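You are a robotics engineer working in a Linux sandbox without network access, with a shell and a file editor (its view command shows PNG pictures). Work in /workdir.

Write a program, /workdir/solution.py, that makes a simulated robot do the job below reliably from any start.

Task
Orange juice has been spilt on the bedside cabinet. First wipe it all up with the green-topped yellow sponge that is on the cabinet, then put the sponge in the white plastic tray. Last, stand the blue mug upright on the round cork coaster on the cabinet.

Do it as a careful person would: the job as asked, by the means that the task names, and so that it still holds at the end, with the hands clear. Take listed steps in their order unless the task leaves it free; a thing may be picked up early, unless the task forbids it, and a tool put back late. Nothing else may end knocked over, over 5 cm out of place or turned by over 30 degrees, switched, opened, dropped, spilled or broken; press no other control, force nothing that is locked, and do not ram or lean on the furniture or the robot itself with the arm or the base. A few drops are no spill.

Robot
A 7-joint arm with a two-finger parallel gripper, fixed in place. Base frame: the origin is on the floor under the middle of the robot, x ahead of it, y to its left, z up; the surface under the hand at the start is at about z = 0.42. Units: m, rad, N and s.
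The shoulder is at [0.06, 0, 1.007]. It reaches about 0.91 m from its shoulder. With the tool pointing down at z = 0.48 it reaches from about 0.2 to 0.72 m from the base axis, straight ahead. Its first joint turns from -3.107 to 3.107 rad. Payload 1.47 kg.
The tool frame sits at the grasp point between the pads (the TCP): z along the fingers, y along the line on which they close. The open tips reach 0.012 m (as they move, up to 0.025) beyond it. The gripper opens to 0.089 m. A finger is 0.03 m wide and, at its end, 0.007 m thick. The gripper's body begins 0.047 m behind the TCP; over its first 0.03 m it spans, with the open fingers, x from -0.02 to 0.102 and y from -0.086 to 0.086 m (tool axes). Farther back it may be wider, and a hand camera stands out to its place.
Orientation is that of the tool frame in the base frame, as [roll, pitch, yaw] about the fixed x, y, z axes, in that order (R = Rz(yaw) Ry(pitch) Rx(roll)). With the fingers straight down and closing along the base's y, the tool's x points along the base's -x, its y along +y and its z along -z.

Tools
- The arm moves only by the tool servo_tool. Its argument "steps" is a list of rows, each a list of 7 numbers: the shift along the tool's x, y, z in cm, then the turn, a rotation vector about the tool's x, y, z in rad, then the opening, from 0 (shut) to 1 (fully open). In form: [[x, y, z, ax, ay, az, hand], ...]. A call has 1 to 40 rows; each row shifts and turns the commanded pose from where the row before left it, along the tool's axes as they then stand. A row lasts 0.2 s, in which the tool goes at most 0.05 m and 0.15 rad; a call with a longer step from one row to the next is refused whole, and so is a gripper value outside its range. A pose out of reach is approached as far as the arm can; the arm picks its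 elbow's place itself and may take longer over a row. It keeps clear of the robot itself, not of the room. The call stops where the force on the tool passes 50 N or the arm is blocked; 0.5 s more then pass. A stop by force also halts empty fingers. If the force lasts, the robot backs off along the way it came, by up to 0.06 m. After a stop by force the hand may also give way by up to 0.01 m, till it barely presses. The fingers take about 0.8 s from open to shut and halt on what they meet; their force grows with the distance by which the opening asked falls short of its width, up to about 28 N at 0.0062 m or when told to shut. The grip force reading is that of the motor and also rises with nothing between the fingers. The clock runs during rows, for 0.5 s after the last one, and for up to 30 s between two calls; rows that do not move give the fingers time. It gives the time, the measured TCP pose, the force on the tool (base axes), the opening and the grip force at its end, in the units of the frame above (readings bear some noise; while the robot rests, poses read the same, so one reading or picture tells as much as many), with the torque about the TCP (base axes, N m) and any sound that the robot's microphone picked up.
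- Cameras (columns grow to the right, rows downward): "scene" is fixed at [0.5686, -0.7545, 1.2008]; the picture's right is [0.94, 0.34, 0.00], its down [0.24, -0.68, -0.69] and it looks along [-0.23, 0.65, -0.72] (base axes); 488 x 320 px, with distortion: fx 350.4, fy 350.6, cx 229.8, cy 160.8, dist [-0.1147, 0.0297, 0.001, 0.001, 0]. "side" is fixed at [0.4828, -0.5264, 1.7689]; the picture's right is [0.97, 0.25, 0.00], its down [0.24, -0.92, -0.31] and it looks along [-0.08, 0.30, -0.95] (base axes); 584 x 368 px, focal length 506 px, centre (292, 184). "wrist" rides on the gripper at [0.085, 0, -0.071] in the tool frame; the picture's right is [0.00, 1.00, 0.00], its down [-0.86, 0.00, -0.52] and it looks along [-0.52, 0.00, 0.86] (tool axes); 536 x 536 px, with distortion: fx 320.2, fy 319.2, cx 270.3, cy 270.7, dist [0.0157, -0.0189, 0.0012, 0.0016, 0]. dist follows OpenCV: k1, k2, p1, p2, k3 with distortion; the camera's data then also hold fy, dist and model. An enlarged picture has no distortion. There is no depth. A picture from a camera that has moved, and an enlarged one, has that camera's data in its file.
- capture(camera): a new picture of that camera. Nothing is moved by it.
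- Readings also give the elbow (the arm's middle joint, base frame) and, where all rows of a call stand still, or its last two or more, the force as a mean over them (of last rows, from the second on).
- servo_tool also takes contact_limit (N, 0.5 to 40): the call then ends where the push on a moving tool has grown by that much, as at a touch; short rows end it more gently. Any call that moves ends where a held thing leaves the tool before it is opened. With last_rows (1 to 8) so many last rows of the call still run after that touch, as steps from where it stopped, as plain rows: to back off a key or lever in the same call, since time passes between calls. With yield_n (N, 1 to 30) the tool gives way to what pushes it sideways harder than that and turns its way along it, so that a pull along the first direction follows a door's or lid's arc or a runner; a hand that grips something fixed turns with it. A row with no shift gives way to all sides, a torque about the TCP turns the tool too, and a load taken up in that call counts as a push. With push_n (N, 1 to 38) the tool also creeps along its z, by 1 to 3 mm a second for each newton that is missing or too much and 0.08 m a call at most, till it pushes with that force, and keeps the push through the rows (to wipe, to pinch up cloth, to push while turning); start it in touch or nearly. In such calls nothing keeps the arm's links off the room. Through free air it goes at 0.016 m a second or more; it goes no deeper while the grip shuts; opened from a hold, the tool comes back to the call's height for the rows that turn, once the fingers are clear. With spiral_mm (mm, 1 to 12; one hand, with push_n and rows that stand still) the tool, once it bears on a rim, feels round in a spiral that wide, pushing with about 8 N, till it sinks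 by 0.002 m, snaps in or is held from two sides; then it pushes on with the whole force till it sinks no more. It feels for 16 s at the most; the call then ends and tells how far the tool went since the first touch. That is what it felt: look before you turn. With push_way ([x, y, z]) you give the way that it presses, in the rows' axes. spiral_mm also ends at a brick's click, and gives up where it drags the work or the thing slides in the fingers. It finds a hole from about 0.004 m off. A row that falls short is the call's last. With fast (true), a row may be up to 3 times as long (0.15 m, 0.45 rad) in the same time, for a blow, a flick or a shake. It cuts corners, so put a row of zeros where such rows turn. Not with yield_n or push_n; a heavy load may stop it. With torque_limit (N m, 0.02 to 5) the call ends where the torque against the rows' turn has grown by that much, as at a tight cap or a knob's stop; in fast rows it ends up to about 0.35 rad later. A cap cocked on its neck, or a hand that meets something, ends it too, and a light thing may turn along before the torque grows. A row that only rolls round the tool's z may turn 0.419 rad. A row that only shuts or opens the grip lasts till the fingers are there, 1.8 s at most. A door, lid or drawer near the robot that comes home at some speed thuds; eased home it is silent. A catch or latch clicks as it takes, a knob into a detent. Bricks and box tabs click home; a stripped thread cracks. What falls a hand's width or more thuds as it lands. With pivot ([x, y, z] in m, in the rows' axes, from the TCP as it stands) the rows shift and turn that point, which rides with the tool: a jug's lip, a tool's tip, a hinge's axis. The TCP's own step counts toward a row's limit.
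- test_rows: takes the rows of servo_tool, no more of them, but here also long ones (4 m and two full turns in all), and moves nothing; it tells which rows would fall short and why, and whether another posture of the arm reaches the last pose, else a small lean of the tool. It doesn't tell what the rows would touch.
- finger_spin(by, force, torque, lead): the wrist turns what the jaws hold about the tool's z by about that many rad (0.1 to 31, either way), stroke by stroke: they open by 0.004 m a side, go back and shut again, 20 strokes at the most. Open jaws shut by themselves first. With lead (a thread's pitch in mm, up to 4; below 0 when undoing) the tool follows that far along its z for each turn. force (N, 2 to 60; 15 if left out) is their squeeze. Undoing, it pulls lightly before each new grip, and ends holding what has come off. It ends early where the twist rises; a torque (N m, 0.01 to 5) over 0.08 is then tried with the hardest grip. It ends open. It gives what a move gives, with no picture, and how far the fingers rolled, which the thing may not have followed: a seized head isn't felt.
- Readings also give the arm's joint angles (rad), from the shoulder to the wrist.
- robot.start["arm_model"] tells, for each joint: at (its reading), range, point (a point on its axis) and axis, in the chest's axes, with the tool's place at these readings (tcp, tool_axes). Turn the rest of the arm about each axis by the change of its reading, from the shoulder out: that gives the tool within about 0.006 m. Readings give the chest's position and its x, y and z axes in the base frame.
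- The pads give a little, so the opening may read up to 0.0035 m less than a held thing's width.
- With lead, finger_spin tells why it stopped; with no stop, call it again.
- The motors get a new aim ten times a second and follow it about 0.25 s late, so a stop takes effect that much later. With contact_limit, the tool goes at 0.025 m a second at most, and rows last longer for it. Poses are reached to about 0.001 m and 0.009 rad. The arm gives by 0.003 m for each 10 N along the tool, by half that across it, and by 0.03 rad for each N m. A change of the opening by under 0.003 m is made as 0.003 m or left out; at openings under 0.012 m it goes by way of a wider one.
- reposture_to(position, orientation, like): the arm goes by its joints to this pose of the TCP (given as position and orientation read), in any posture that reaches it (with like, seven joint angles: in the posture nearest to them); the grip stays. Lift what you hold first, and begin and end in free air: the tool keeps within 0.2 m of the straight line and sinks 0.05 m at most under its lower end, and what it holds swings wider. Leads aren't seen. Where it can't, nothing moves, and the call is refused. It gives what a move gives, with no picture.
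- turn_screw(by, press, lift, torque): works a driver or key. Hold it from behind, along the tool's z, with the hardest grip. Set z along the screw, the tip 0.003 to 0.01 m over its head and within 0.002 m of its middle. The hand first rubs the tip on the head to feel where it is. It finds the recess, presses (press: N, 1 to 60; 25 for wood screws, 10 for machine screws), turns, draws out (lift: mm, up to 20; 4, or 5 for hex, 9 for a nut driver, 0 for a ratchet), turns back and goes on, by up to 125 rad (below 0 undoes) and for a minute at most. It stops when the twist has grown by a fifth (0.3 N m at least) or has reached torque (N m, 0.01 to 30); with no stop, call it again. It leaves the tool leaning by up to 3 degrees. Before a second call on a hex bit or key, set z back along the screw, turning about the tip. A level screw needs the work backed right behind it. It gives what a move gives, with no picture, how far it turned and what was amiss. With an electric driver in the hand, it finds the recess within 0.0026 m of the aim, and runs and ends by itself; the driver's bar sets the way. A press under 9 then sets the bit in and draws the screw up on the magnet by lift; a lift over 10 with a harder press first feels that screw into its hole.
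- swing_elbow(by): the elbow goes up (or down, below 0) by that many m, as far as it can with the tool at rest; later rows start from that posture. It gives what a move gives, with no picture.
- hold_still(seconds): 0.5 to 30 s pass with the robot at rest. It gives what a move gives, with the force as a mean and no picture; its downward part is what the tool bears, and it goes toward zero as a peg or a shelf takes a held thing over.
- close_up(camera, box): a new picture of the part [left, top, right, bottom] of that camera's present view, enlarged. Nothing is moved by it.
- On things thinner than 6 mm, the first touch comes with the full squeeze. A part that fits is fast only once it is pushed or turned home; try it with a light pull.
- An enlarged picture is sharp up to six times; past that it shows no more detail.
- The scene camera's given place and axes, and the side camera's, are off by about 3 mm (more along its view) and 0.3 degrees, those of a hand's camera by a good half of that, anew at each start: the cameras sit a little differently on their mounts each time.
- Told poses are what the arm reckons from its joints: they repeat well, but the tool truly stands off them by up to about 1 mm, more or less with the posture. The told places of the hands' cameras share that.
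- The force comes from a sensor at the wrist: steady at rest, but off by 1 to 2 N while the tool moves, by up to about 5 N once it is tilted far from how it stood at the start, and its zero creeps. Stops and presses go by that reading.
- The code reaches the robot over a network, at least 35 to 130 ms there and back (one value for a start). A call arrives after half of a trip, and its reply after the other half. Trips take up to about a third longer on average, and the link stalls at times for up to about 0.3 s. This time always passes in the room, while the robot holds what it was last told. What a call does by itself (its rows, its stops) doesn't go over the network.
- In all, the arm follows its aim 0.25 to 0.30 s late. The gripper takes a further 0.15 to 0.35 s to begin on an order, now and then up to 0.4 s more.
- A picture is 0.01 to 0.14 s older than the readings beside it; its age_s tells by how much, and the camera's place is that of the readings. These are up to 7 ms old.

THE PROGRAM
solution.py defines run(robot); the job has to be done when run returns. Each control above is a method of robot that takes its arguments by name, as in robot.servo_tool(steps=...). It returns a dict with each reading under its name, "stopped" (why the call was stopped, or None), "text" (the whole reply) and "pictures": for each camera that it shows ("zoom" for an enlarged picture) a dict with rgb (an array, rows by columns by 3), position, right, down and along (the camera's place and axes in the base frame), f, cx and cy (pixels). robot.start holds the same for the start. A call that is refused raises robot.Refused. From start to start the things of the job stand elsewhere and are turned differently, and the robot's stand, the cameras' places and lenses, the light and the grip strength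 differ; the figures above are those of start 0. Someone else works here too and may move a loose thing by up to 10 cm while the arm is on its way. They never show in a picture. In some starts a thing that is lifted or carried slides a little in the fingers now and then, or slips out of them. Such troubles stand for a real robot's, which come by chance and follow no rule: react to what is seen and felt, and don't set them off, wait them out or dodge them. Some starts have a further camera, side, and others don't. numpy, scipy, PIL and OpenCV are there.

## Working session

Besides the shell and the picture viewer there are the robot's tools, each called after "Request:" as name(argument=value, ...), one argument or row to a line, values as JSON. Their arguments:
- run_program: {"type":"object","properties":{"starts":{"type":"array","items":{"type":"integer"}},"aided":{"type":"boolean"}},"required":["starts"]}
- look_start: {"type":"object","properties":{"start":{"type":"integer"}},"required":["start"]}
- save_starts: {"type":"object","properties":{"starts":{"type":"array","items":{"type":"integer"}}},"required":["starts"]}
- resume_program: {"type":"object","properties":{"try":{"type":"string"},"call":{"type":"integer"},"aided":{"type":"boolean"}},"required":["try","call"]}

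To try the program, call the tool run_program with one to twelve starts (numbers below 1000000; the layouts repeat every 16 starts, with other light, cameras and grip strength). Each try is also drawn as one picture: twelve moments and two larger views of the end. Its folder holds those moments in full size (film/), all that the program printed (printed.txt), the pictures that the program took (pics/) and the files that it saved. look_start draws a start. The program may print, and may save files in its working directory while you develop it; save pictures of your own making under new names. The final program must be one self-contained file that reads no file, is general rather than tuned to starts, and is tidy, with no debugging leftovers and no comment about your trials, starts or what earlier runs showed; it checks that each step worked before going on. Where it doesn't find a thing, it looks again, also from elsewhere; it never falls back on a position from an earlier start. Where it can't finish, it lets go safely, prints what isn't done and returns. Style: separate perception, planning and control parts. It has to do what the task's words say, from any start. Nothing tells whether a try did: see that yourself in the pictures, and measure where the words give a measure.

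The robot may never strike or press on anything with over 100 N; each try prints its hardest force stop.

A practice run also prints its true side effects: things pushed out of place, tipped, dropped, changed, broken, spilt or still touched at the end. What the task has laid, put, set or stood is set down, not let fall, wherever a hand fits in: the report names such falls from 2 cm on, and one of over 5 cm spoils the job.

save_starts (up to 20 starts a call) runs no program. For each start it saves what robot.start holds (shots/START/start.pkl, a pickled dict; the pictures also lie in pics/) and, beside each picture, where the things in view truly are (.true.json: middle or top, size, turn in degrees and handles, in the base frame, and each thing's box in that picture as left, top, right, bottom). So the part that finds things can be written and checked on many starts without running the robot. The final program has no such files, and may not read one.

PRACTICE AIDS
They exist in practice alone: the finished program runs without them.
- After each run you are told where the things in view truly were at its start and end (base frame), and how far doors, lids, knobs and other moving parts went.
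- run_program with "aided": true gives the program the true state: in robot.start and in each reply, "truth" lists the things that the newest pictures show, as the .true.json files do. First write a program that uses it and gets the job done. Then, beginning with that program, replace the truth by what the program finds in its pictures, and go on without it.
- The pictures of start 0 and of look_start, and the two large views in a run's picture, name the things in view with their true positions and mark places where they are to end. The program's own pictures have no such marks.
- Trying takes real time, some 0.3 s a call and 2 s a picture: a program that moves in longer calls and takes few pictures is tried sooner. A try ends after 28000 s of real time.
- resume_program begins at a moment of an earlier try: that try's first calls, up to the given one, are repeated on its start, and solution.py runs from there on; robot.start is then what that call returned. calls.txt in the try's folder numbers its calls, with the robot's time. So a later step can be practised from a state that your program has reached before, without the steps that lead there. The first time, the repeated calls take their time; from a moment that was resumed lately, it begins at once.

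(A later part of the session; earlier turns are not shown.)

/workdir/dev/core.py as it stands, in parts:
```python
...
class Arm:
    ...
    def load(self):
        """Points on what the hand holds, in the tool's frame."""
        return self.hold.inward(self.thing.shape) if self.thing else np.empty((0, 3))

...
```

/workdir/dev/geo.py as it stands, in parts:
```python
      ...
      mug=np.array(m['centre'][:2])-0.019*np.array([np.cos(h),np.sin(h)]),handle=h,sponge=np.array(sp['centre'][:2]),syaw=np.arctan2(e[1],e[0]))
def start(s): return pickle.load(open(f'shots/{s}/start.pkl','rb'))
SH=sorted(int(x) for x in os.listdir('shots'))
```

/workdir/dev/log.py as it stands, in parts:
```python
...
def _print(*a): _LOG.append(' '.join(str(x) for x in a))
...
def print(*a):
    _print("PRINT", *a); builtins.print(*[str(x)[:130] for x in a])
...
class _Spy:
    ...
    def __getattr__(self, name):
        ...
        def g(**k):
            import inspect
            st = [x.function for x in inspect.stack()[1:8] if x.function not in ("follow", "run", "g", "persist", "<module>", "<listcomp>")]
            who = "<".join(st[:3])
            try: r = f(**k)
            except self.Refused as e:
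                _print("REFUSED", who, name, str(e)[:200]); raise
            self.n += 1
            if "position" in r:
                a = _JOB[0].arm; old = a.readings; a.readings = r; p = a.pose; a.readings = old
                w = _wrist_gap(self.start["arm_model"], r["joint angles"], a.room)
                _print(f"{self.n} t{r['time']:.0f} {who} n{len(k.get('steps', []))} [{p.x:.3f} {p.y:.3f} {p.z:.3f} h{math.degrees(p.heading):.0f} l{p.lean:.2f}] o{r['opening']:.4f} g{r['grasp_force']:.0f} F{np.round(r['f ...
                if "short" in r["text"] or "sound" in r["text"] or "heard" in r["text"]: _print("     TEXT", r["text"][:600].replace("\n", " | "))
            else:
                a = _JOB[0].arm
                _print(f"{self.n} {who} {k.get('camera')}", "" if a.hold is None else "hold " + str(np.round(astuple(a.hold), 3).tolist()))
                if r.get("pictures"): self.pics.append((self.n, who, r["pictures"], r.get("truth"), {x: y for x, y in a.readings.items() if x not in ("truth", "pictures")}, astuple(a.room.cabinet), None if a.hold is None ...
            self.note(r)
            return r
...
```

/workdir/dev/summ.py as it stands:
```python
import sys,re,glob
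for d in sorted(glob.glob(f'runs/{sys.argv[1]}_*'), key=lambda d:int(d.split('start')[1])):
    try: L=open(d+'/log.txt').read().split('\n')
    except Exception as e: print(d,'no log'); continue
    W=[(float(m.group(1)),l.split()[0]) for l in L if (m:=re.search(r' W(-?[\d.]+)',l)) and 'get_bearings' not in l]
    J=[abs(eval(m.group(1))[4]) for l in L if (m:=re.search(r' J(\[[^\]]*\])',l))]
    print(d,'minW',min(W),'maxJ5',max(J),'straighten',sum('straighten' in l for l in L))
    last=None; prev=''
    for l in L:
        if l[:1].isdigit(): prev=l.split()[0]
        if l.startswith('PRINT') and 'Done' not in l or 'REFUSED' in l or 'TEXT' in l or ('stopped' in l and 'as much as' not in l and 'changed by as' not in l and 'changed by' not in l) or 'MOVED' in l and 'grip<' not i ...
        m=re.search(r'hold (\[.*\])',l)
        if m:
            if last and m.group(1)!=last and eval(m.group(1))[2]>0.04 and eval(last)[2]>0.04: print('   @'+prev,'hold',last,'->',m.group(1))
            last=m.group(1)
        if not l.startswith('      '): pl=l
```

```bash
cd /workdir && cp solution.py dev/sol_017.py; sed -n 18,80p runs/017_start5/log.txt | grep -v "truth sponge" | cut -c1-230; python3 dev/summ.py 017 | grep -v "PRINT" | cut -c1-200
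```

```text
18 t27 feel<close_in<take_sponge n13 [0.034 0.175 0.455 h90 l-0.15] o0.0888 g0 F[0.6, -0.5, -0.3] J[-2.6, -1.3, 3.1, 2.0, 0.6, -0.1, -1.6] W0.141 
19 t29 grip<take_sponge<wipe_up n3 [0.035 0.175 0.457 h90 l-0.15] o0.0439 g8 F[0.1, -0.2, 5.0] J[-2.6, -1.3, 3.1, 2.0, 0.6, -0.1, -1.6] W0.141 
20 t31 move<take_sponge<wipe_up n7 [0.034 0.174 0.535 h90 l-0.15] o0.0432 g7 F[0.3, 0.0, -0.3] J[-2.5, -1.0, 3.0, 2.2, 0.6, -0.0, -1.6] W0.160 
21 t35 move<travel<wipe_up n12 [0.001 0.190 0.560 h45 l-0.15] o0.0432 g6 F[0.1, -0.2, -0.1] J[-2.4, -0.9, 2.9, 2.3, 0.9, 0.2, -1.1] W0.152 
22 t37 straighten_wrist<travel<wipe_up n0 [0.000 0.189 0.560 h45 l-0.15] o0.0432 g6 F[0.3, -0.1, 0.2] J[-2.6, -0.9, 3.0, 2.3, 0.3, 0.1, -0.6] W0.159 
23 t39 move<travel<wipe_up n9 [-0.097 0.190 0.490 h45 l-0.15] o0.0432 g6 F[0.5, 0.1, -0.1] J[-2.1, -1.2, 2.9, 2.2, 1.8, 0.2, -1.7] W0.040 
24 t42 feel<wipe_up n13 [-0.097 0.189 0.463 h45 l-0.15] o0.0432 g6 F[0.1, 0.0, 0.6] J[-1.9, -1.3, 2.8, 2.1, 1.9, 0.4, -1.7] W0.039 stopped in row 9: the force on the tool changed by as much as was aske
25 t43 feel<wipe_up n6 [-0.097 0.189 0.462 h45 l-0.15] o0.0436 g7 F[0.1, 0.3, 1.0] J[-1.9, -1.3, 2.8, 2.1, 1.9, 0.4, -1.7] W0.039 stopped in row 3: the force on the tool changed by as much as was aske
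26 t51 rub<wipe_up n40 [-0.132 0.246 0.456 h45 l-0.15] o0.0439 g7 F[3.0, -1.5, 4.8] J[-2.1, -1.3, 3.1, 2.1, 1.9, 0.1, -1.6] W0.022 
     TEXT time: 50.7 | position: [0.2627, 0.1694, 0.4562] | orientation: [3.134, 0.147, 0.789] | ft_force: [3.0, -1.5, 4.8] | torque: [0.0, -0.03, 0.0] | opening: 0.0439 | grasp_force: 6.9 | joint angles: [-2.066, -1.253, 3.053, 2
27 t52 rub<wipe_up n40 [-0.132 0.247 0.456 h45 l-0.15] o0.0439 g7 F[3.0, -1.5, 4.8] J[-2.1, -1.3, 3.1, 2.1, 1.9, 0.1, -1.6] W0.022 
     TEXT time: 51.8 | position: [0.2626, 0.1695, 0.4562] | orientation: [3.134, 0.147, 0.789] | ft_force: [3.0, -1.5, 4.8] | torque: [0.0, -0.03, 0.0] | opening: 0.0439 | grasp_force: 7.4 | joint angles: [-2.068, -1.253, 3.053, 2
28 t54 rub<wipe_up n40 [-0.144 0.212 0.457 h45 l-0.14] o0.0436 g8 F[-0.4, -0.4, 3.8] J[-2.1, -1.3, 3.0, 2.1, 2.2, 0.1, -2.0] W0.032 stopped in row 8: the arm was blocked (arm near the robot's body); the
PRINT Setback: the wiping stopped in row 8: the arm was blocked (arm near the robot's body); the commanded pose is now the measured one
29 t57 feel<recover n32 [-0.144 0.212 0.490 h45 l-0.14] o0.0432 g6 F[-0.2, 0.0, -0.3] J[-2.1, -1.1, 3.1, 2.2, 2.1, 0.1, -2.0] W0.023 
     TEXT time: 57.1 | position: [0.2509, 0.1346, 0.4899] | orientation: [-3.141, 0.141, 0.791] | ft_force: [-0.2, 0.0, -0.3] | torque: [-0.01, -0.03, 0.0] | opening: 0.0432 | grasp_force: 6.2 | joint angles: [-2.147, -1.147, 3.05
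30 t60 move<travel<wipe_up n5 [-0.145 0.213 0.560 h45 l-0.14] o0.0432 g6 F[0.1, 0.2, -0.4] J[-2.1, -0.9, 3.1, 2.4, 1.9, 0.1, -1.7] W0.033 
31 t62 straighten_wrist<travel<wipe_up n0 [-0.144 0.213 0.560 h45 l-0.14] o0.0432 g6 F[-0.1, 0.2, -0.2] J[-1.3, -1.2, 2.4, 2.5, 1.9, 0.8, -1.3] W0.037 
32 t64 move<travel<wipe_up n7 [-0.097 0.189 0.489 h45 l-0.15] o0.0432 g6 F[-0.2, 0.1, -0.2] J[-1.5, -1.5, 2.5, 2.3, 2.0, 0.8, -1.4] W0.031 
33 t66 feel<wipe_up n13 [-0.097 0.188 0.462 h45 l-0.15] o0.0436 g7 F[0.2, 0.3, 1.2] J[-1.5, -1.5, 2.6, 2.2, 2.0, 0.8, -1.5] W0.032 stopped in row 10: the force on the tool changed by as much as was ask
34 t68 feel<wipe_up n6 [-0.097 0.189 0.461 h45 l-0.15] o0.0436 g7 F[-0.4, -0.2, 1.6] J[-1.5, -1.5, 2.6, 2.2, 2.0, 0.8, -1.5] W0.032 stopped in row 3: the force on the tool changed by as much as was aske
35 t72 rub<wipe_up n40 [-0.104 0.209 0.458 h45 l-0.14] o0.0436 g7 F[-0.8, -0.3, 3.4] J[-1.7, -1.4, 2.6, 2.2, 2.0, 0.6, -1.5] W0.026 stopped in row 17: the arm was blocked (arm near the robot's body); th
     TEXT time: 72.2 | position: [0.2914, 0.1319, 0.4581] | orientation: [-3.14, 0.14, 0.791] | ft_force: [-0.8, -0.3, 3.4] | torque: [-0.04, -0.01, 0.01] | opening: 0.0436 | grasp_force: 7.4 | joint angles: [-1.655, -1.407, 2.648
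PRINT Setback: the wiping stopped in row 17: the arm was blocked (arm near the robot's body); the commanded pose is now the measured one
36 t79 feel<recover n32 [-0.102 0.210 0.579 h45 l-0.14] o0.0432 g6 F[0.1, -0.1, -0.4] J[-1.5, -1.0, 2.5, 2.5, 1.7, 0.6, -1.4] W0.073 
37 t82 move<travel<wipe_up n3 [-0.102 0.210 0.579 h45 l-0.14] o0.0432 g6 F[0.1, 0.0, -0.3] J[-1.5, -1.0, 2.5, 2.5, 1.7, 0.6, -1.4] W0.073 
38 t83 straighten_wrist<travel<wipe_up n0 [-0.102 0.210 0.579 h45 l-0.14] o0.0432 g6 F[0.1, 0.0, -0.4] J[-1.5, -1.1, 2.4, 2.5, 1.7, 0.7, -1.4] W0.074 
39 t84 move<travel<wipe_up n6 [-0.098 0.189 0.489 h45 l-0.15] o0.0432 g6 F[0.1, 0.1, -0.3] J[-1.6, -1.3, 2.6, 2.3, 1.9, 0.7, -1.5] W0.034 
40 t87 feel<wipe_up n13 [-0.097 0.189 0.462 h45 l-0.15] o0.0436 g7 F[0.2, -0.1, 1.0] J[-1.6, -1.4, 2.6, 2.2, 2.0, 0.7, -1.5] W0.034 stopped in row 10: the force on the tool changed by as much as was ask
41 t88 feel<wipe_up n6 [-0.096 0.189 0.461 h45 l-0.15] o0.0436 g7 F[-0.1, 0.3, 1.6] J[-1.6, -1.4, 2.6, 2.2, 2.0, 0.7, -1.5] W0.034 stopped in row 3: the force on the tool changed by as much as was aske
42 t93 rub<wipe_up n40 [-0.113 0.199 0.458 h45 l-0.14] o0.0436 g7 F[-0.2, -0.2, 3.4] J[-1.8, -1.4, 2.7, 2.2, 2.0, 0.5, -1.6] W0.019 stopped in row 18: the arm was blocked (arm near the robot's body); th
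     TEXT time: 93.0 | position: [0.2816, 0.1221, 0.4579] | orientation: [-3.14, 0.143, 0.792] | ft_force: [-0.2, -0.2, 3.4] | torque: [0.02, 0.0, 0.01] | opening: 0.0436 | grasp_force: 7.4 | joint angles: [-1.759, -1.358, 2.728, 
PRINT Setback: the wiping stopped in row 18: the arm was blocked (arm near the robot's body); the commanded pose is now the measured one
43 t100 feel<recover n32 [-0.114 0.198 0.579 h45 l-0.14] o0.0432 g6 F[-0.3, 0.1, -0.3] J[-1.7, -0.9, 2.6, 2.5, 1.7, 0.5, -1.5] W0.063 
44 t102 move<travel<wipe_up n3 [-0.114 0.198 0.579 h45 l-0.14] o0.0432 g6 F[-0.3, 0.3, -0.5] J[-1.7, -0.9, 2.6, 2.5, 1.7, 0.5, -1.5] W0.063 
45 t103 straighten_wrist<travel<wipe_up n0 [-0.114 0.198 0.579 h45 l-0.14] o0.0432 g6 F[0.2, -0.1, -0.5] J[-1.6, -1.0, 2.5, 2.5, 1.7, 0.5, -1.5] W0.064 
46 t105 move<travel<wipe_up n6 [-0.097 0.189 0.490 h45 l-0.15] o0.0432 g6 F[0.1, -0.1, -0.3] J[-1.7, -1.3, 2.6, 2.2, 1.9, 0.6, -1.6] W0.035 
47 t108 feel<wipe_up n13 [-0.097 0.190 0.462 h45 l-0.15] o0.0436 g6 F[0.1, -0.1, 0.7] J[-1.7, -1.4, 2.7, 2.2, 1.9, 0.6, -1.6] W0.035 stopped in row 10: the force on the tool changed by as much as was ask
48 t109 feel<wipe_up n6 [-0.097 0.189 0.461 h45 l-0.16] o0.0436 g7 F[0.2, 0.3, 2.0] J[-1.7, -1.4, 2.7, 2.2, 1.9, 0.6, -1.6] W0.037 stopped in row 3: the force on the tool changed by as much as was aske
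49 t117 rub<wipe_up n40 [-0.127 0.242 0.457 h45 l-0.14] o0.0439 g8 F[2.9, 0.2, 4.3] J[-2.0, -1.3, 3.0, 2.1, 1.9, 0.2, -1.6] W0.025 
     TEXT time: 116.8 | position: [0.2683, 0.1652, 0.4566] | orientation: [3.138, 0.139, 0.782] | ft_force: [2.9, 0.2, 4.3] | torque: [-0.01, -0.08, 0.02] | opening: 0.0439 | grasp_force: 7.6 | joint angles: [-1.99, -1.262, 2.974,
50 t118 rub<wipe_up n40 [-0.127 0.242 0.458 h45 l-0.14] o0.0436 g7 F[0.2, 0.0, 3.5] J[-2.0, -1.3, 3.0, 2.1, 1.9, 0.2, -1.6] W0.026 stopped in row 1: the arm was blocked (arm near the robot's body); the
     TEXT time: 117.8 | position: [0.2678, 0.1654, 0.4577] | orientation: [3.136, 0.139, 0.782] | ft_force: [0.2, 0.0, 3.5] | torque: [-0.01, -0.01, 0.02] | opening: 0.0436 | grasp_force: 7.4 | joint angles: [-2.014, -1.255, 2.993
PRINT Setback: the wiping stopped in row 1: the arm was blocked (arm near the robot's body); the commanded pose is now the measured one
runs/017_start0 minW (0.045, '55') maxJ5 1.0 straighten 4
runs/017_start1 minW (0.056, '75') maxJ5 2.3 straighten 3
runs/017_start2 minW (0.038, '29') maxJ5 0.8 straighten 4
runs/017_start3 minW (0.045, '57') maxJ5 1.0 straighten 5
runs/017_start5 minW (0.019, '42') maxJ5 2.2 straighten 7
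   @26 TEXT time: 50.7 | position: [0.2627, 0.1694, 0.4562] | orientation: [3.134, 0.147, 0.789] | ft_force: [3.0, -1.5, 4.8] | torque: [0.0, -0.03, 0.0] | opening: 0.0439 | grasp_force: 6.9 | joint a
   @27 TEXT time: 51.8 | position: [0.2626, 0.1695, 0.4562] | orientation: [3.134, 0.147, 0.789] | ft_force: [3.0, -1.5, 4.8] | torque: [0.0, -0.03, 0.0] | opening: 0.0439 | grasp_force: 7.4 | joint a
   @28 28 t54 rub<wipe_up n40 [-0.144 0.212 0.457 h45 l-0.14] o0.0436 g8 F[-0.4, -0.4, 3.8] J[-2.1, -1.3, 3.0, 2.1, 2.2, 0.1, -2.0] W0.032 stopped in row 8: the arm was blocked (arm near the robot's b
   @29 TEXT time: 57.1 | position: [0.2509, 0.1346, 0.4899] | orientation: [-3.141, 0.141, 0.791] | ft_force: [-0.2, 0.0, -0.3] | torque: [-0.01, -0.03, 0.0] | opening: 0.0432 | grasp_force: 6.2 | joi
   @35 35 t72 rub<wipe_up n40 [-0.104 0.209 0.458 h45 l-0.14] o0.0436 g7 F[-0.8, -0.3, 3.4] J[-1.7, -1.4, 2.6, 2.2, 2.0, 0.6, -1.5] W0.026 stopped in row 17: the arm was blocked (arm near the robot's 
   @35 TEXT time: 72.2 | position: [0.2914, 0.1319, 0.4581] | orientation: [-3.14, 0.14, 0.791] | ft_force: [-0.8, -0.3, 3.4] | torque: [-0.04, -0.01, 0.01] | opening: 0.0436 | grasp_force: 7.4 | join
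   @42 42 t93 rub<wipe_up n40 [-0.113 0.199 0.458 h45 l-0.14] o0.0436 g7 F[-0.2, -0.2, 3.4] J[-1.8, -1.4, 2.7, 2.2, 2.0, 0.5, -1.6] W0.019 stopped in row 18: the arm was blocked (arm near the robot's 
   @42 TEXT time: 93.0 | position: [0.2816, 0.1221, 0.4579] | orientation: [-3.14, 0.143, 0.792] | ft_force: [-0.2, -0.2, 3.4] | torque: [0.02, 0.0, 0.01] | opening: 0.0436 | grasp_force: 7.4 | joint 
   @49 TEXT time: 116.8 | position: [0.2683, 0.1652, 0.4566] | orientation: [3.138, 0.139, 0.782] | ft_force: [2.9, 0.2, 4.3] | torque: [-0.01, -0.08, 0.02] | opening: 0.0439 | grasp_force: 7.6 | join
   @50 50 t118 rub<wipe_up n40 [-0.127 0.242 0.458 h45 l-0.14] o0.0436 g7 F[0.2, 0.0, 3.5] J[-2.0, -1.3, 3.0, 2.1, 1.9, 0.2, -1.6] W0.026 stopped in row 1: the arm was blocked (arm near the robot's bo
   @50 TEXT time: 117.8 | position: [0.2678, 0.1654, 0.4577] | orientation: [3.136, 0.139, 0.782] | ft_force: [0.2, 0.0, 3.5] | torque: [-0.01, -0.01, 0.02] | opening: 0.0436 | grasp_force: 7.4 | join
   @57 TEXT time: 142.3 | position: [0.2627, 0.1691, 0.4565] | orientation: [3.129, 0.145, 0.789] | ft_force: [2.6, -1.4, 4.4] | torque: [-0.06, -0.06, 0.02] | opening: 0.0439 | grasp_force: 8.0 | joi
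   @58 58 t143 rub<wipe_up n40 [-0.131 0.246 0.458 h45 l-0.15] o0.0436 g7 F[1.0, -0.9, 3.2] J[-2.1, -1.3, 3.0, 2.1, 1.9, 0.1, -1.6] W0.022 stopped in row 1: the arm was blocked (arm near the robot's b
   @58 TEXT time: 143.1 | position: [0.2641, 0.1688, 0.4579] | orientation: [3.126, 0.145, 0.787] | ft_force: [1.0, -0.9, 3.2] | torque: [-0.01, -0.06, 0.02] | opening: 0.0436 | grasp_force: 6.9 | joi
   @59 59 t144 feel<recover n32 [-0.131 0.246 0.459 h45 l-0.15] o0.0436 g8 F[0.4, -0.5, 2.8] J[-2.0, -1.2, 3.0, 2.1, 1.9, 0.1, -1.6] W0.023 stopped in row 2: the arm was blocked (arm near the robot's 
   @60 60 t145 feel<recover n32 [-0.131 0.245 0.462 h45 l-0.15] o0.0436 g7 F[-0.3, 0.0, 1.6] J[-2.0, -1.2, 3.0, 2.1, 1.9, 0.1, -1.6] W0.026 stopped in row 3: the arm was blocked (arm near the robot's 
   @61 TEXT time: 147.2 | position: [0.2646, 0.1684, 0.4796] | orientation: [3.126, 0.145, 0.787] | ft_force: [0.0, -0.2, -0.7] | torque: [0.0, 0.01, 0.01] | opening: 0.0432 | grasp_force: 5.7 | joint
   @62 TEXT time: 148.1 | position: [0.2643, 0.1686, 0.4801] | orientation: [3.126, 0.145, 0.787] | ft_force: [0.0, -0.2, -0.5] | torque: [0.01, 0.01, 0.01] | opening: 0.0432 | grasp_force: 5.8 | join
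   @63 63 t150 move<travel<wipe_up n5 [-0.131 0.246 0.480 h45 l-0.15] o0.0432 g6 F[0.0, -0.2, -0.4] J[-2.1, -1.2, 3.1, 2.1, 1.9, 0.1, -1.6] W0.020 stopped in row 1: the arm was blocked (arm near the r
   @63 TEXT time: 149.9 | position: [0.2644, 0.1687, 0.4801] | orientation: [3.126, 0.145, 0.787] | ft_force: [0.0, -0.2, -0.4] | torque: [0.02, 0.01, 0.01] | opening: 0.0432 | grasp_force: 6.0 | join
   @64 TEXT time: 150.8 | position: [0.2644, 0.1686, 0.4801] | orientation: [3.126, 0.145, 0.787] | ft_force: [0.1, -0.3, -0.5] | torque: [0.02, 0.02, 0.01] | opening: 0.0432 | grasp_force: 5.8 | join
   @65 65 t153 move<travel<wipe_up n5 [-0.131 0.246 0.480 h45 l-0.15] o0.0432 g6 F[-0.3, -0.2, -0.5] J[-2.1, -1.2, 3.1, 2.1, 1.9, 0.1, -1.6] W0.020 stopped in row 1: the arm was blocked (arm near the 
   @65 TEXT time: 152.6 | position: [0.2644, 0.1686, 0.4801] | orientation: [3.126, 0.145, 0.787] | ft_force: [-0.3, -0.2, -0.5] | torque: [0.02, -0.04, 0.02] | opening: 0.0432 | grasp_force: 6.1 | jo
   @66 TEXT time: 153.5 | position: [0.2644, 0.1686, 0.4801] | orientation: [3.126, 0.145, 0.787] | ft_force: [-0.1, 0.0, -0.4] | torque: [-0.03, -0.01, 0.02] | opening: 0.0432 | grasp_force: 6.6 | jo
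   @67 67 t155 move<travel<hover n5 [-0.131 0.246 0.480 h45 l-0.15] o0.0432 g6 F[-0.1, -0.1, -0.5] J[-2.1, -1.2, 3.1, 2.1, 1.9, 0.1, -1.6] W0.020 stopped in row 1: the arm was blocked (arm near the ro
   @67 TEXT time: 154.7 | position: [0.2644, 0.1687, 0.4801] | orientation: [3.126, 0.145, 0.787] | ft_force: [-0.1, -0.1, -0.5] | torque: [0.0, -0.01, 0.02] | opening: 0.0432 | grasp_force: 6.0 | joi
   @69 69 t158 feel<let_go n7 [-0.131 0.246 0.461 h45 l-0.15] o0.0436 g7 F[-0.3, -0.4, 2.1] J[-2.0, -1.2, 3.0, 2.1, 1.9, 0.1, -1.6] W0.025 stopped in row 3: the arm was blocked; the commanded pose is 
   @71 TEXT time: 161.7 | position: [0.264, 0.1678, 0.4784] | orientation: [3.126, 0.145, 0.787] | ft_force: [-0.2, -0.1, -0.2] | torque: [0.0, -0.02, 0.01] | opening: 0.0888 | grasp_force: 0.1 | join
   @72 TEXT time: 162.8 | position: [0.264, 0.1678, 0.4783] | orientation: [3.126, 0.145, 0.787] | ft_force: [-0.1, 0.0, -0.2] | torque: [-0.01, 0.0, 0.01] | opening: 0.0888 | grasp_force: 0.0 | joint
   @73 TEXT time: 163.8 | position: [0.264, 0.1678, 0.4783] | orientation: [3.126, 0.145, 0.787] | ft_force: [-0.1, -0.1, -0.3] | torque: [-0.01, 0.0, 0.01] | opening: 0.0888 | grasp_force: 0.1 | join
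   @74 TEXT time: 164.9 | position: [0.264, 0.1678, 0.4783] | orientation: [3.126, 0.145, 0.787] | ft_force: [0.0, -0.1, -0.1] | torque: [0.01, 0.01, 0.01] | opening: 0.0888 | grasp_force: 0.0 | joint
   @75 TEXT time: 165.8 | position: [0.264, 0.1678, 0.4783] | orientation: [3.126, 0.145, 0.787] | ft_force: [-0.2, -0.2, -0.2] | torque: [0.01, -0.02, 0.01] | opening: 0.0888 | grasp_force: 0.0 | joi
   @76 TEXT time: 167.0 | position: [0.264, 0.1678, 0.4783] | orientation: [3.126, 0.145, 0.787] | ft_force: [-0.1, -0.4, -0.2] | torque: [0.03, 0.0, 0.01] | opening: 0.0888 | grasp_force: 0.1 | joint
   @77 TEXT time: 167.9 | position: [0.264, 0.1678, 0.4783] | orientation: [3.126, 0.145, 0.787] | ft_force: [-0.1, -0.2, 0.0] | torque: [0.01, -0.01, 0.01] | opening: 0.0888 | grasp_force: 0.1 | join
   @78 TEXT time: 169.0 | position: [0.264, 0.1678, 0.4783] | orientation: [3.126, 0.145, 0.787] | ft_force: [0.0, -0.3, -0.1] | torque: [0.02, 0.0, 0.01] | opening: 0.0888 | grasp_force: 0.1 | joint 
   @79 TEXT time: 170.0 | position: [0.264, 0.1678, 0.4783] | orientation: [3.126, 0.145, 0.787] | ft_force: [-0.1, -0.4, -0.2] | torque: [0.04, 0.0, 0.01] | opening: 0.0888 | grasp_force: 0.0 | joint
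   @80 TEXT time: 171.1 | position: [0.264, 0.1679, 0.4783] | orientation: [3.126, 0.145, 0.787] | ft_force: [-0.2, -0.3, -0.1] | torque: [0.03, -0.03, 0.01] | opening: 0.0888 | grasp_force: 0.1 | joi
   @81 TEXT time: 172.1 | position: [0.264, 0.1678, 0.4783] | orientation: [3.126, 0.145, 0.787] | ft_force: [-0.2, -0.3, -0.1] | torque: [0.03, -0.03, 0.01] | opening: 0.0888 | grasp_force: 0.1 | joi
   @82 TEXT time: 173.2 | position: [0.264, 0.1678, 0.4783] | orientation: [3.126, 0.145, 0.787] | ft_force: [0.1, -0.2, -0.1] | torque: [0.02, 0.02, 0.01] | opening: 0.0888 | grasp_force: 0.0 | joint
   @83 TEXT time: 174.1 | position: [0.264, 0.1678, 0.4783] | orientation: [3.126, 0.145, 0.787] | ft_force: [0.0, -0.2, -0.3] | torque: [0.02, 0.01, 0.0] | opening: 0.0888 | grasp_force: 0.1 | joint 
   @84 TEXT time: 175.3 | position: [0.264, 0.1678, 0.4783] | orientation: [3.126, 0.145, 0.787] | ft_force: [-0.2, -0.1, -0.1] | torque: [-0.01, -0.01, 0.02] | opening: 0.0888 | grasp_force: 0.0 | jo
   @85 TEXT time: 176.2 | position: [0.264, 0.1679, 0.4783] | orientation: [3.126, 0.145, 0.787] | ft_force: [-0.2, -0.1, 0.0] | torque: [0.0, -0.02, 0.01] | opening: 0.0888 | grasp_force: 0.1 | joint
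   @86 TEXT time: 177.3 | position: [0.264, 0.1678, 0.4783] | orientation: [3.126, 0.145, 0.787] | ft_force: [-0.2, -0.3, -0.2] | torque: [0.02, -0.02, 0.0] | opening: 0.0888 | grasp_force: 0.0 | join
   @87 TEXT time: 178.2 | position: [0.264, 0.1678, 0.4783] | orientation: [3.126, 0.145, 0.787] | ft_force: [-0.1, -0.2, -0.1] | torque: [0.01, -0.01, 0.01] | opening: 0.0888 | grasp_force: 0.0 | joi
   @88 TEXT time: 179.2 | position: [0.264, 0.1678, 0.4783] | orientation: [3.126, 0.145, 0.787] | ft_force: [-0.1, -0.4, -0.1] | torque: [0.04, 0.0, 0.0] | opening: 0.0888 | grasp_force: 0.1 | joint 
   @90 TEXT time: 180.6 | position: [0.264, 0.1678, 0.4783] | orientation: [3.126, 0.145, 0.787] | ft_force: [-0.2, -0.2, -0.2] | torque: [0.01, -0.02, 0.01] | opening: 0.0888 | grasp_force: 0.1 | joi
   @91 TEXT time: 181.5 | position: [0.264, 0.1678, 0.4783] | orientation: [3.126, 0.145, 0.787] | ft_force: [-0.1, -0.3, -0.1] | torque: [0.03, -0.01, 0.01] | opening: 0.0888 | grasp_force: 0.0 | joi
   @93 TEXT time: 182.8 | position: [0.264, 0.1678, 0.4783] | orientation: [3.126, 0.145, 0.787] | ft_force: [-0.2, 0.0, -0.1] | torque: [-0.01, -0.02, 0.01] | opening: 0.0888 | grasp_force: 0.1 | joi
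   @94 TEXT time: 183.7 | position: [0.264, 0.1678, 0.4783] | orientation: [3.126, 0.145, 0.787] | ft_force: [-0.2, 0.0, -0.3] | torque: [-0.02, -0.02, 0.01] | opening: 0.0888 | grasp_force: 0.1 | joi
   @96 TEXT time: 185.1 | position: [0.264, 0.1678, 0.4783] | orientation: [3.126, 0.145, 0.787] | ft_force: [-0.2, 0.0, -0.2] | torque: [-0.02, -0.01, 0.01] | opening: 0.0888 | grasp_force: 0.1 | joi
   @97 TEXT time: 186.1 | position: [0.264, 0.1678, 0.4783] | orientation: [3.126, 0.145, 0.787] | ft_force: [-0.1, -0.3, -0.3] | torque: [0.03, 0.0, 0.01] | opening: 0.0888 | grasp_force: 0.1 | joint
   @99 TEXT time: 187.4 | position: [0.264, 0.1678, 0.4783] | orientation: [3.126, 0.145, 0.787] | ft_force: [-0.1, -0.4, -0.2] | torque: [0.04, -0.01, 0.01] | opening: 0.0888 | grasp_force: 0.0 | joi
   @100 TEXT time: 188.4 | position: [0.264, 0.1678, 0.4783] | orientation: [3.126, 0.145, 0.787] | ft_force: [0.0, -0.2, -0.1] | torque: [0.01, 0.0, 0.01] | opening: 0.0888 | grasp_force: 0.1 | joint
   @102 TEXT time: 189.8 | position: [0.264, 0.1678, 0.4783] | orientation: [3.126, 0.145, 0.787] | ft_force: [-0.1, -0.1, -0.2] | torque: [-0.01, -0.01, 0.01] | opening: 0.0888 | grasp_force: 0.1 | j
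   @103 TEXT time: 190.7 | position: [0.264, 0.1678, 0.4783] | orientation: [3.126, 0.145, 0.787] | ft_force: [-0.1, 0.0, -0.3] | torque: [-0.02, -0.01, 0.01] | opening: 0.0888 | grasp_force: 0.0 | jo
   @105 TEXT time: 192.1 | position: [0.264, 0.1678, 0.4783] | orientation: [3.126, 0.145, 0.787] | ft_force: [-0.5, -0.2, -0.1] | torque: [0.01, -0.07, 0.02] | opening: 0.0888 | grasp_force: 0.1 | jo
   @106 TEXT time: 193.0 | position: [0.264, 0.1678, 0.4783] | orientation: [3.126, 0.145, 0.787] | ft_force: [-0.3, 0.0, -0.4] | torque: [-0.02, -0.03, 0.01] | opening: 0.0888 | grasp_force: 0.1 | jo
   @108 TEXT time: 194.4 | position: [0.264, 0.1678, 0.4783] | orientation: [3.126, 0.145, 0.787] | ft_force: [-0.3, 0.0, -0.1] | torque: [-0.01, -0.03, 0.01] | opening: 0.0888 | grasp_force: 0.0 | jo
   @109 TEXT time: 195.4 | position: [0.264, 0.1679, 0.4783] | orientation: [3.126, 0.145, 0.787] | ft_force: [-0.2, -0.2, -0.3] | torque: [0.01, -0.01, 0.01] | opening: 0.0888 | grasp_force: 0.0 | jo
   @111 TEXT time: 196.8 | position: [0.264, 0.1678, 0.4783] | orientation: [3.126, 0.145, 0.787] | ft_force: [0.0, -0.2, -0.1] | torque: [0.01, 0.02, 0.01] | opening: 0.0888 | grasp_force: 0.1 | join
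   @112 TEXT time: 197.7 | position: [0.264, 0.1679, 0.4783] | orientation: [3.126, 0.145, 0.787] | ft_force: [-0.1, 0.0, -0.2] | torque: [-0.02, -0.01, 0.01] | opening: 0.0888 | grasp_force: 0.2 | jo
   @113 TEXT time: 198.6 | position: [0.264, 0.1678, 0.4783] | orientation: [3.126, 0.145, 0.787] | ft_force: [0.0, -0.1, -0.5] | torque: [-0.02, 0.02, 0.01] | opening: 0.0888 | grasp_force: 0.1 | joi
runs/017_start6 minW (0.038, '24') maxJ5 1.4 straighten 7
   @79 hold [0.0, 0.0, 0.065, 0.873, -0.2, 0.0] -> [-0.001, -0.001, 0.076, 0.873, -0.12, 0.0]
runs/017_start7 minW (0.032, '56') maxJ5 0.9 straighten 4
runs/017_start8 minW (0.025, '55') maxJ5 0.9 straighten 2
runs/017_start10 minW (0.026, '30') maxJ5 1.0 straighten 5
   @69 hold [0.0, 0.0, 0.07, 0.0, -0.4, 0.0] -> [0.0, 0.0, 0.084, 0.0, -0.29, 0.0]
runs/017_start14 minW (0.029, '26') maxJ5 0.9 straighten 4
runs/017_start15 minW (0.019, '26') maxJ5 0.7 straighten 4
   @67 hold [0.0, 0.0, 0.062, 0.0, -0.1, 0.0] -> [-0.004, 0.0, 0.072, 0.0, -0.01, 0.0]
```

View /workdir/runs/017_start5/film.png

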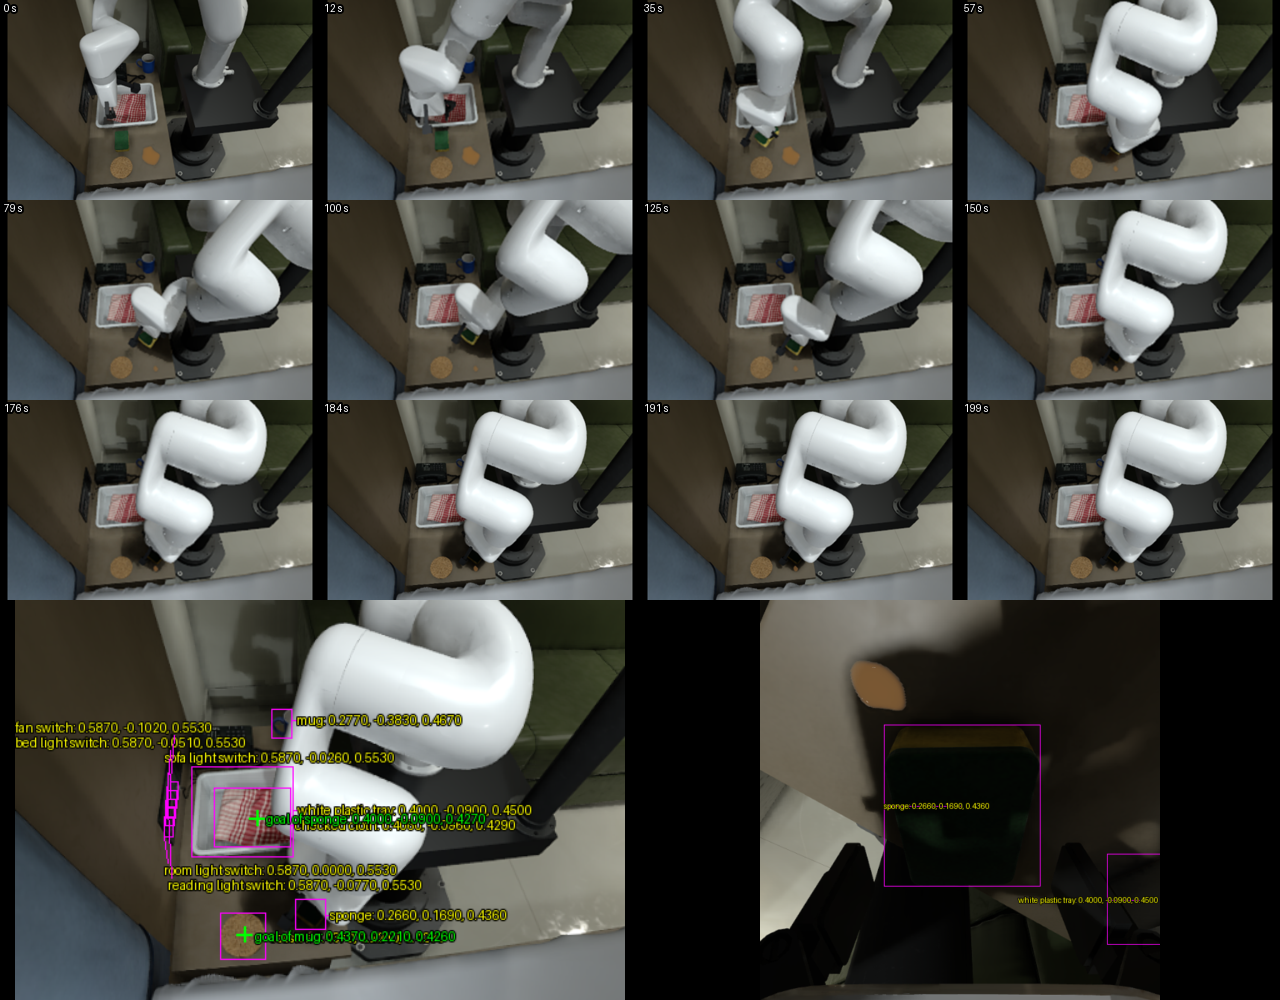

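```bash
cd /workdir && sed -i 's/^    last=None; prev=.*/    last=None; prev=""; shown=0/' dev/summ.py && python3 - <<'EOF'
s=open('dev/summ.py').read()
s=s.replace("print('   @'+prev,l.strip()[:210])","shown+=1; shown<=8 and print('   @'+prev,l.strip()[:200])")
open('dev/summ.py','w').write(s)
s=open('dev/log.py').read()
s=s.replace('''_print("     TEXT", r["text"][:600].replace("\\n", " | "))''','''_print("     TEXT", " | ".join(l for l in r["text"].split("\\n") if "short" in l or "sound" in l or "heard" in l)[:300])''')
open('dev/log.py','w').write(s)
import pickle,glob,numpy as np
for d in sorted(glob.glob('shots/*'),key=lambda d:int(d.split('/')[1])):
    st=pickle.load(open(d+'/start.pkl','rb')); t=[x for x in st.get('truth',[]) if 'tray' in x['name']]
    print(d[6:],np.round(st['joint angles'],1).tolist(),np.round(st['position'],2).tolist(),round(st['orientation'][2],1))
print(st['arm_model']['range'])
EOF
sed -n 1,17p runs/017_start5/log.txt | cut -c1-200; grep "^ *TEXT" runs/017_start5/log.txt | sed -n '1p;8p' | cut -c250-700
```

```text
0 [-0.4, 0.6, 0.6, 2.2, -0.7, 0.5, -2.4] [0.51, 0.11, 0.71] -3.1
1 [0.5, 0.4, -0.7, 2.5, 0.6, 0.4, 2.4] [0.42, -0.1, 0.73] 3.1
2 [-1.3, 0.6, 1.3, 2.6, -1.0, 0.7, -2.3] [0.41, 0.04, 0.76] -3.1
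3 [1.3, 0.2, 0.0, 2.6, -0.0, 0.3, -1.8] [0.16, 0.36, 0.73] 3.1
4 [-0.0, 0.4, -0.4, 2.3, 0.4, 0.5, 2.3] [0.45, -0.22, 0.73] -3.1
5 [-0.5, 0.4, 0.6, 2.5, -0.7, 0.4, -2.4] [0.43, 0.08, 0.71] 3.1
6 [0.2, 0.2, -0.6, 2.6, 0.3, 0.4, 2.5] [0.41, -0.16, 0.75] 3.1
7 [-1.2, 0.6, 1.2, 2.4, -0.9, 0.8, -2.4] [0.48, 0.03, 0.77] -3.1
8 [-0.1, 0.2, 0.6, 2.5, -0.3, 0.5, -2.5] [0.42, 0.18, 0.77] 3.1
9 [0.6, 0.5, 0.1, 2.2, -0.1, 0.5, -2.3] [0.43, 0.31, 0.73] -3.1
10 [0.9, 0.0, 0.0, 2.8, 0.0, 0.3, -2.2] [0.25, 0.26, 0.75] -3.1
11 [0.3, 0.5, -0.6, 2.3, 0.5, 0.5, 2.4] [0.49, -0.14, 0.74] 3.1
12 [-0.5, 0.3, -0.1, 2.6, 0.2, 0.2, 2.3] [0.34, -0.23, 0.7] 3.1
13 [0.8, 0.3, -1.0, 2.5, 0.5, 0.6, 2.5] [0.45, -0.11, 0.78] 3.1
14 [0.2, 0.4, -0.4, 2.5, 0.6, 0.3, 2.4] [0.42, -0.12, 0.7] -3.1
15 [0.8, 0.5, -0.7, 2.4, 0.8, 0.5, 2.5] [0.46, -0.02, 0.71] 3.1
16 [-0.9, 0.4, -0.0, 2.4, 0.0, 0.4, 2.2] [0.32, -0.35, 0.73] 3.1
17 [0.3, 0.3, -0.7, 2.4, 0.4, 0.5, 2.4] [0.44, -0.17, 0.76] -3.1
18 [-0.4, 0.4, 0.5, 2.6, -0.7, 0.3, -2.4] [0.41, 0.07, 0.7] 3.1
19 [-0.4, 0.5, 0.5, 2.5, -0.7, 0.3, -2.4] [0.44, 0.09, 0.69] -3.1
20 [-1.0, 0.3, 1.1, 2.6, -0.6, 0.5, -2.5] [0.43, 0.07, 0.76] -3.1
21 [0.3, 0.1, 0.4, 2.6, -0.1, 0.4, -2.4] [0.35, 0.22, 0.77] -3.1
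22 [0.0, 0.2, -0.5, 2.7, 0.3, 0.3, 2.4] [0.36, -0.16, 0.73] 3.1
23 [-0.6, 0.4, 0.6, 2.6, -0.7, 0.3, -2.5] [0.41, 0.05, 0.71] 3.1
24 [-0.2, 0.2, -0.4, 2.6, 0.3, 0.3, 2.3] [0.36, -0.23, 0.73] 3.1
25 [0.6, 0.0, 0.1, 2.7, -0.0, 0.4, -2.4] [0.32, 0.23, 0.77] 3.1
26 [0.9, 0.2, 0.0, 2.3, -0.0, 0.6, -2.2] [0.34, 0.35, 0.79] 3.1
27 [0.3, 0.2, 0.3, 2.6, -0.2, 0.4, -2.4] [0.37, 0.22, 0.74] -3.1
28 [1.0, -0.1, -0.6, 2.8, -0.1, 0.4, -2.6] [0.34, 0.14, 0.78] 3.1
29 [-0.2, 0.4, -0.3, 2.4, 0.3, 0.4, 2.4] [0.43, -0.23, 0.73] 3.1
30 [-0.7, 0.4, 0.9, 2.5, -0.7, 0.5, -2.4] [0.44, 0.1, 0.74] 3.1
31 [0.4, 0.4, 0.3, 2.3, -0.2, 0.5, -2.4] [0.43, 0.28, 0.76] 3.1
35 [1.1, 0.1, 0.0, 2.7, -0.0, 0.3, -2.0] [0.22, 0.31, 0.74] -3.1
47 [0.2, 0.3, -0.5, 2.5, 0.4, 0.4, 2.4] [0.43, -0.16, 0.74] -3.1
51 [-0.2, 0.3, 0.6, 2.5, -0.4, 0.5, -2.5] [0.43, 0.16, 0.76] -3.1
67 [-0.5, 0.9, 0.9, 1.7, -0.8, 1.0, -2.5] [0.63, 0.1, 0.76] -3.1
[[-3.05433, 3.05433], [-2.02458, 2.05949], [-3.05433, 3.05433], [-0.05236, 3.15905], [-3.05433, 3.05433], [-1.65806, 3.10669], [-3.05433, 3.05433]]
1 look<get_bearings<_run_code scene 
2 look<get_bearings<_run_code wrist 
3 look<get_bearings<_run_code side 
4 t6 move<travel<get_bearings n20 [-0.000 0.260 0.800 h90 l-0.00] o0.0888 g0 F[0.2, 0.0, -0.2] J[-1.2, -0.2, 1.7, 2.6, 0.4, 0.6, -1.4] W0.208 
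5 t8 move<travel<get_bearings n4 [-0.000 0.260 0.800 h90 l-0.00] o0.0888 g0 F[0.1, 0.1, 0.0] J[-1.2, -0.2, 1.7, 2.6, 0.4, 0.6, -1.4] W0.208 
6 look<get_bearings<_run_code wrist 
7 look<get_bearings<_run_code wrist 
8 t10 move<travel<look_at n3 [0.002 0.250 0.800 h90 l-0.00] o0.0888 g0 F[0.0, 0.0, -0.1] J[-1.2, -0.2, 1.7, 2.6, 0.4, 0.6, -1.4] W0.208 
9 t12 move<travel<look_at n8 [0.035 0.207 0.710 h90 l0.00] o0.0888 g0 F[0.1, 0.0, 0.0] J[-1.9, -0.5, 2.4, 2.5, 0.9, 0.4, -1.9] W0.160 
10 look<look_at<search wrist 
11 t14 move<travel<close_in n3 [0.035 0.207 0.710 h90 l0.00] o0.0888 g0 F[0.2, -0.1, -0.1] J[-1.9, -0.5, 2.4, 2.5, 0.9, 0.4, -1.9] W0.160 
12 t16 straighten_wrist<travel<close_in n0 [0.035 0.207 0.710 h90 l0.00] o0.0888 g0 F[0.4, -0.1, 0.2] J[-2.3, -0.4, 2.7, 2.5, 0.5, 0.3, -1.6] W0.177 
13 t17 straighten_wrist<travel<close_in n0 [0.035 0.208 0.710 h90 l0.01] o0.0888 g0 F[0.4, -0.1, -0.4] J[-2.3, -0.4, 2.7, 2.5, 0.6, 0.3, -1.7] W0.175 
14 t19 move<travel<close_in n10 [0.034 0.176 0.550 h90 l-0.15] o0.0888 g0 F[0.2, -0.1, -0.1] J[-2.5, -0.9, 3.0, 2.3, 0.6, 0.0, -1.6] W0.162 
15 look<close_in<take_sponge wrist 
16 t23 feel<close_in<take_sponge n14 [0.035 0.177 0.500 h90 l-0.16] o0.0888 g0 F[0.3, 0.0, 0.0] J[-2.5, -1.1, 3.0, 2.1, 0.6, -0.0, -1.6] W0.144 
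17 look<close_in<take_sponge wrist 
1.649] | elbow: [0.204, 0.2569, 1.049] | out of reach, approached as far as the arm can: row 34 (row 34: the arm would meet the robot's body; short by 0.006 m and 0.0 rad) | joints allow a turn about the tool's z of: [4.712, 0.0] | chest position: [-0.0, 0.0003, 1.007] | chest axes: [[1.0, 0.0, 0.0], [0.0, 1.0, 0.0], [0.0, 0.0, 1.0]]
126, -1.649] | elbow: [0.2011, 0.2589, 1.0478] | out of reach, approached as far as the arm can: row 34 (row 34: the arm would meet the robot's body; short by 0.006 m and 0.0 rad) | joints allow a turn about the tool's z of: [4.712, 0.0] | chest position: [-0.0, 0.0003, 1.007] | chest axes: [[1.0, 0.0, 0.0], [0.0, 1.0, 0.0], [0.0, 0.0, 1.0]] | stops so far: 4
```

```bash
cd /workdir && for d in runs/017_*; do echo $d $(grep -m1 "look<get_bearings.* wrist" -A8 $d/log.txt | grep "0.260 0.800" | tail -1 | grep -o "J\[.*\]") $(grep "rub<" $d/log.txt | head -1 | grep -o "\[.* l[-0-9.]*\] \|J\[.*\] W.....") ; done; cat dev/fk.py | head -40
```

```text
runs/017_start0 [-0.123 0.251 0.455 h180 l0.00] J[0.5, 1.2, -0.1, 2.1, -0.4, -0.3, -2.3] W0.105
runs/017_start1 J[0.4, 0.3, -0.0, 2.2, 0.0, 0.6, -1.2] [-0.088 0.270 0.457 h-0 l0.01] J[0.5, 1.2, 0.0, 2.1, 0.2, -0.2, 0.3] W0.105
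runs/017_start10 J[0.8, 0.2, -0.3, 2.4, 0.1, 0.6, -1.2] [-0.106 0.318 0.457 h-90 l-0.01] J[0.7, 1.2, 0.1, 2.1, 0.6, -0.2, 1.7] W0.046
runs/017_start14 [-0.120 0.266 0.456 h180 l-0.01] J[0.7, 1.3, -0.1, 2.3, -0.2, -0.4, -2.3] W0.050
runs/017_start15 J[1.0, 0.2, -0.5, 2.4, 0.2, 0.6, -1.3] [-0.148 0.256 0.457 h-0 l0.01] J[0.7, 1.3, -0.0, 2.3, -0.0, -0.4, 0.7] W0.019
runs/017_start2 J[-0.3, 0.2, 0.8, 2.4, -0.3, 0.6, -1.0] [-0.105 0.216 0.457 h90 l0.00] J[0.5, 1.3, -0.1, 2.3, -0.3, -0.4, -0.8] W0.067
runs/017_start3 J[1.2, 0.8, -0.2, 1.4, 0.1, 0.9, -1.3] [-0.087 0.270 0.457 h0 l0.01] J[1.2, 1.4, -0.0, 1.4, 0.1, 0.3, 0.4] W0.104
runs/017_start5 J[-1.2, -0.2, 1.7, 2.6, 0.4, 0.6, -1.4] [-0.132 0.246 0.456 h45 l-0.15] J[-2.1, -1.3, 3.1, 2.1, 1.9, 0.1, -1.6] W0.022
runs/017_start6 J[0.8, 0.1, -0.3, 2.4, 0.1, 0.6, -1.2] [-0.092 0.196 0.456 h-90 l0.00] J[0.3, 1.2, 0.0, 2.3, 0.1, -0.4, 1.8] W0.077
runs/017_start7 J[-0.3, 0.3, 0.7, 2.2, -0.3, 0.7, -0.9] [-0.055 0.236 0.457 h180 l0.01] J[0.3, 1.2, -0.0, 2.0, -0.5, -0.1, -2.3] W0.166
runs/017_start8 [-0.089 0.266 0.457 h-0 l0.00] J[0.5, 1.2, 0.0, 2.0, 0.2, -0.1, 0.3] W0.108
import numpy as np
from scipy.spatial.transform import Rotation
def fk(model, q, chest=(0,0,1.007)):
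    P=np.array(model['point'],float)+chest; A=np.array(model['axis'],float); T=np.array(model['tcp'])+chest; X=np.array(model['tool_axes'],float)
    for i in range(7):
        R=Rotation.from_rotvec(A[i]*(q[i]-model['at'][i])).as_matrix()
        P[i+1:]=(P[i+1:]-P[i])@R.T+P[i]; A[i+1:]=A[i+1:]@R.T; T=R@(T-P[i])+P[i]; X=X@R.T
    return P,A,T,X
```

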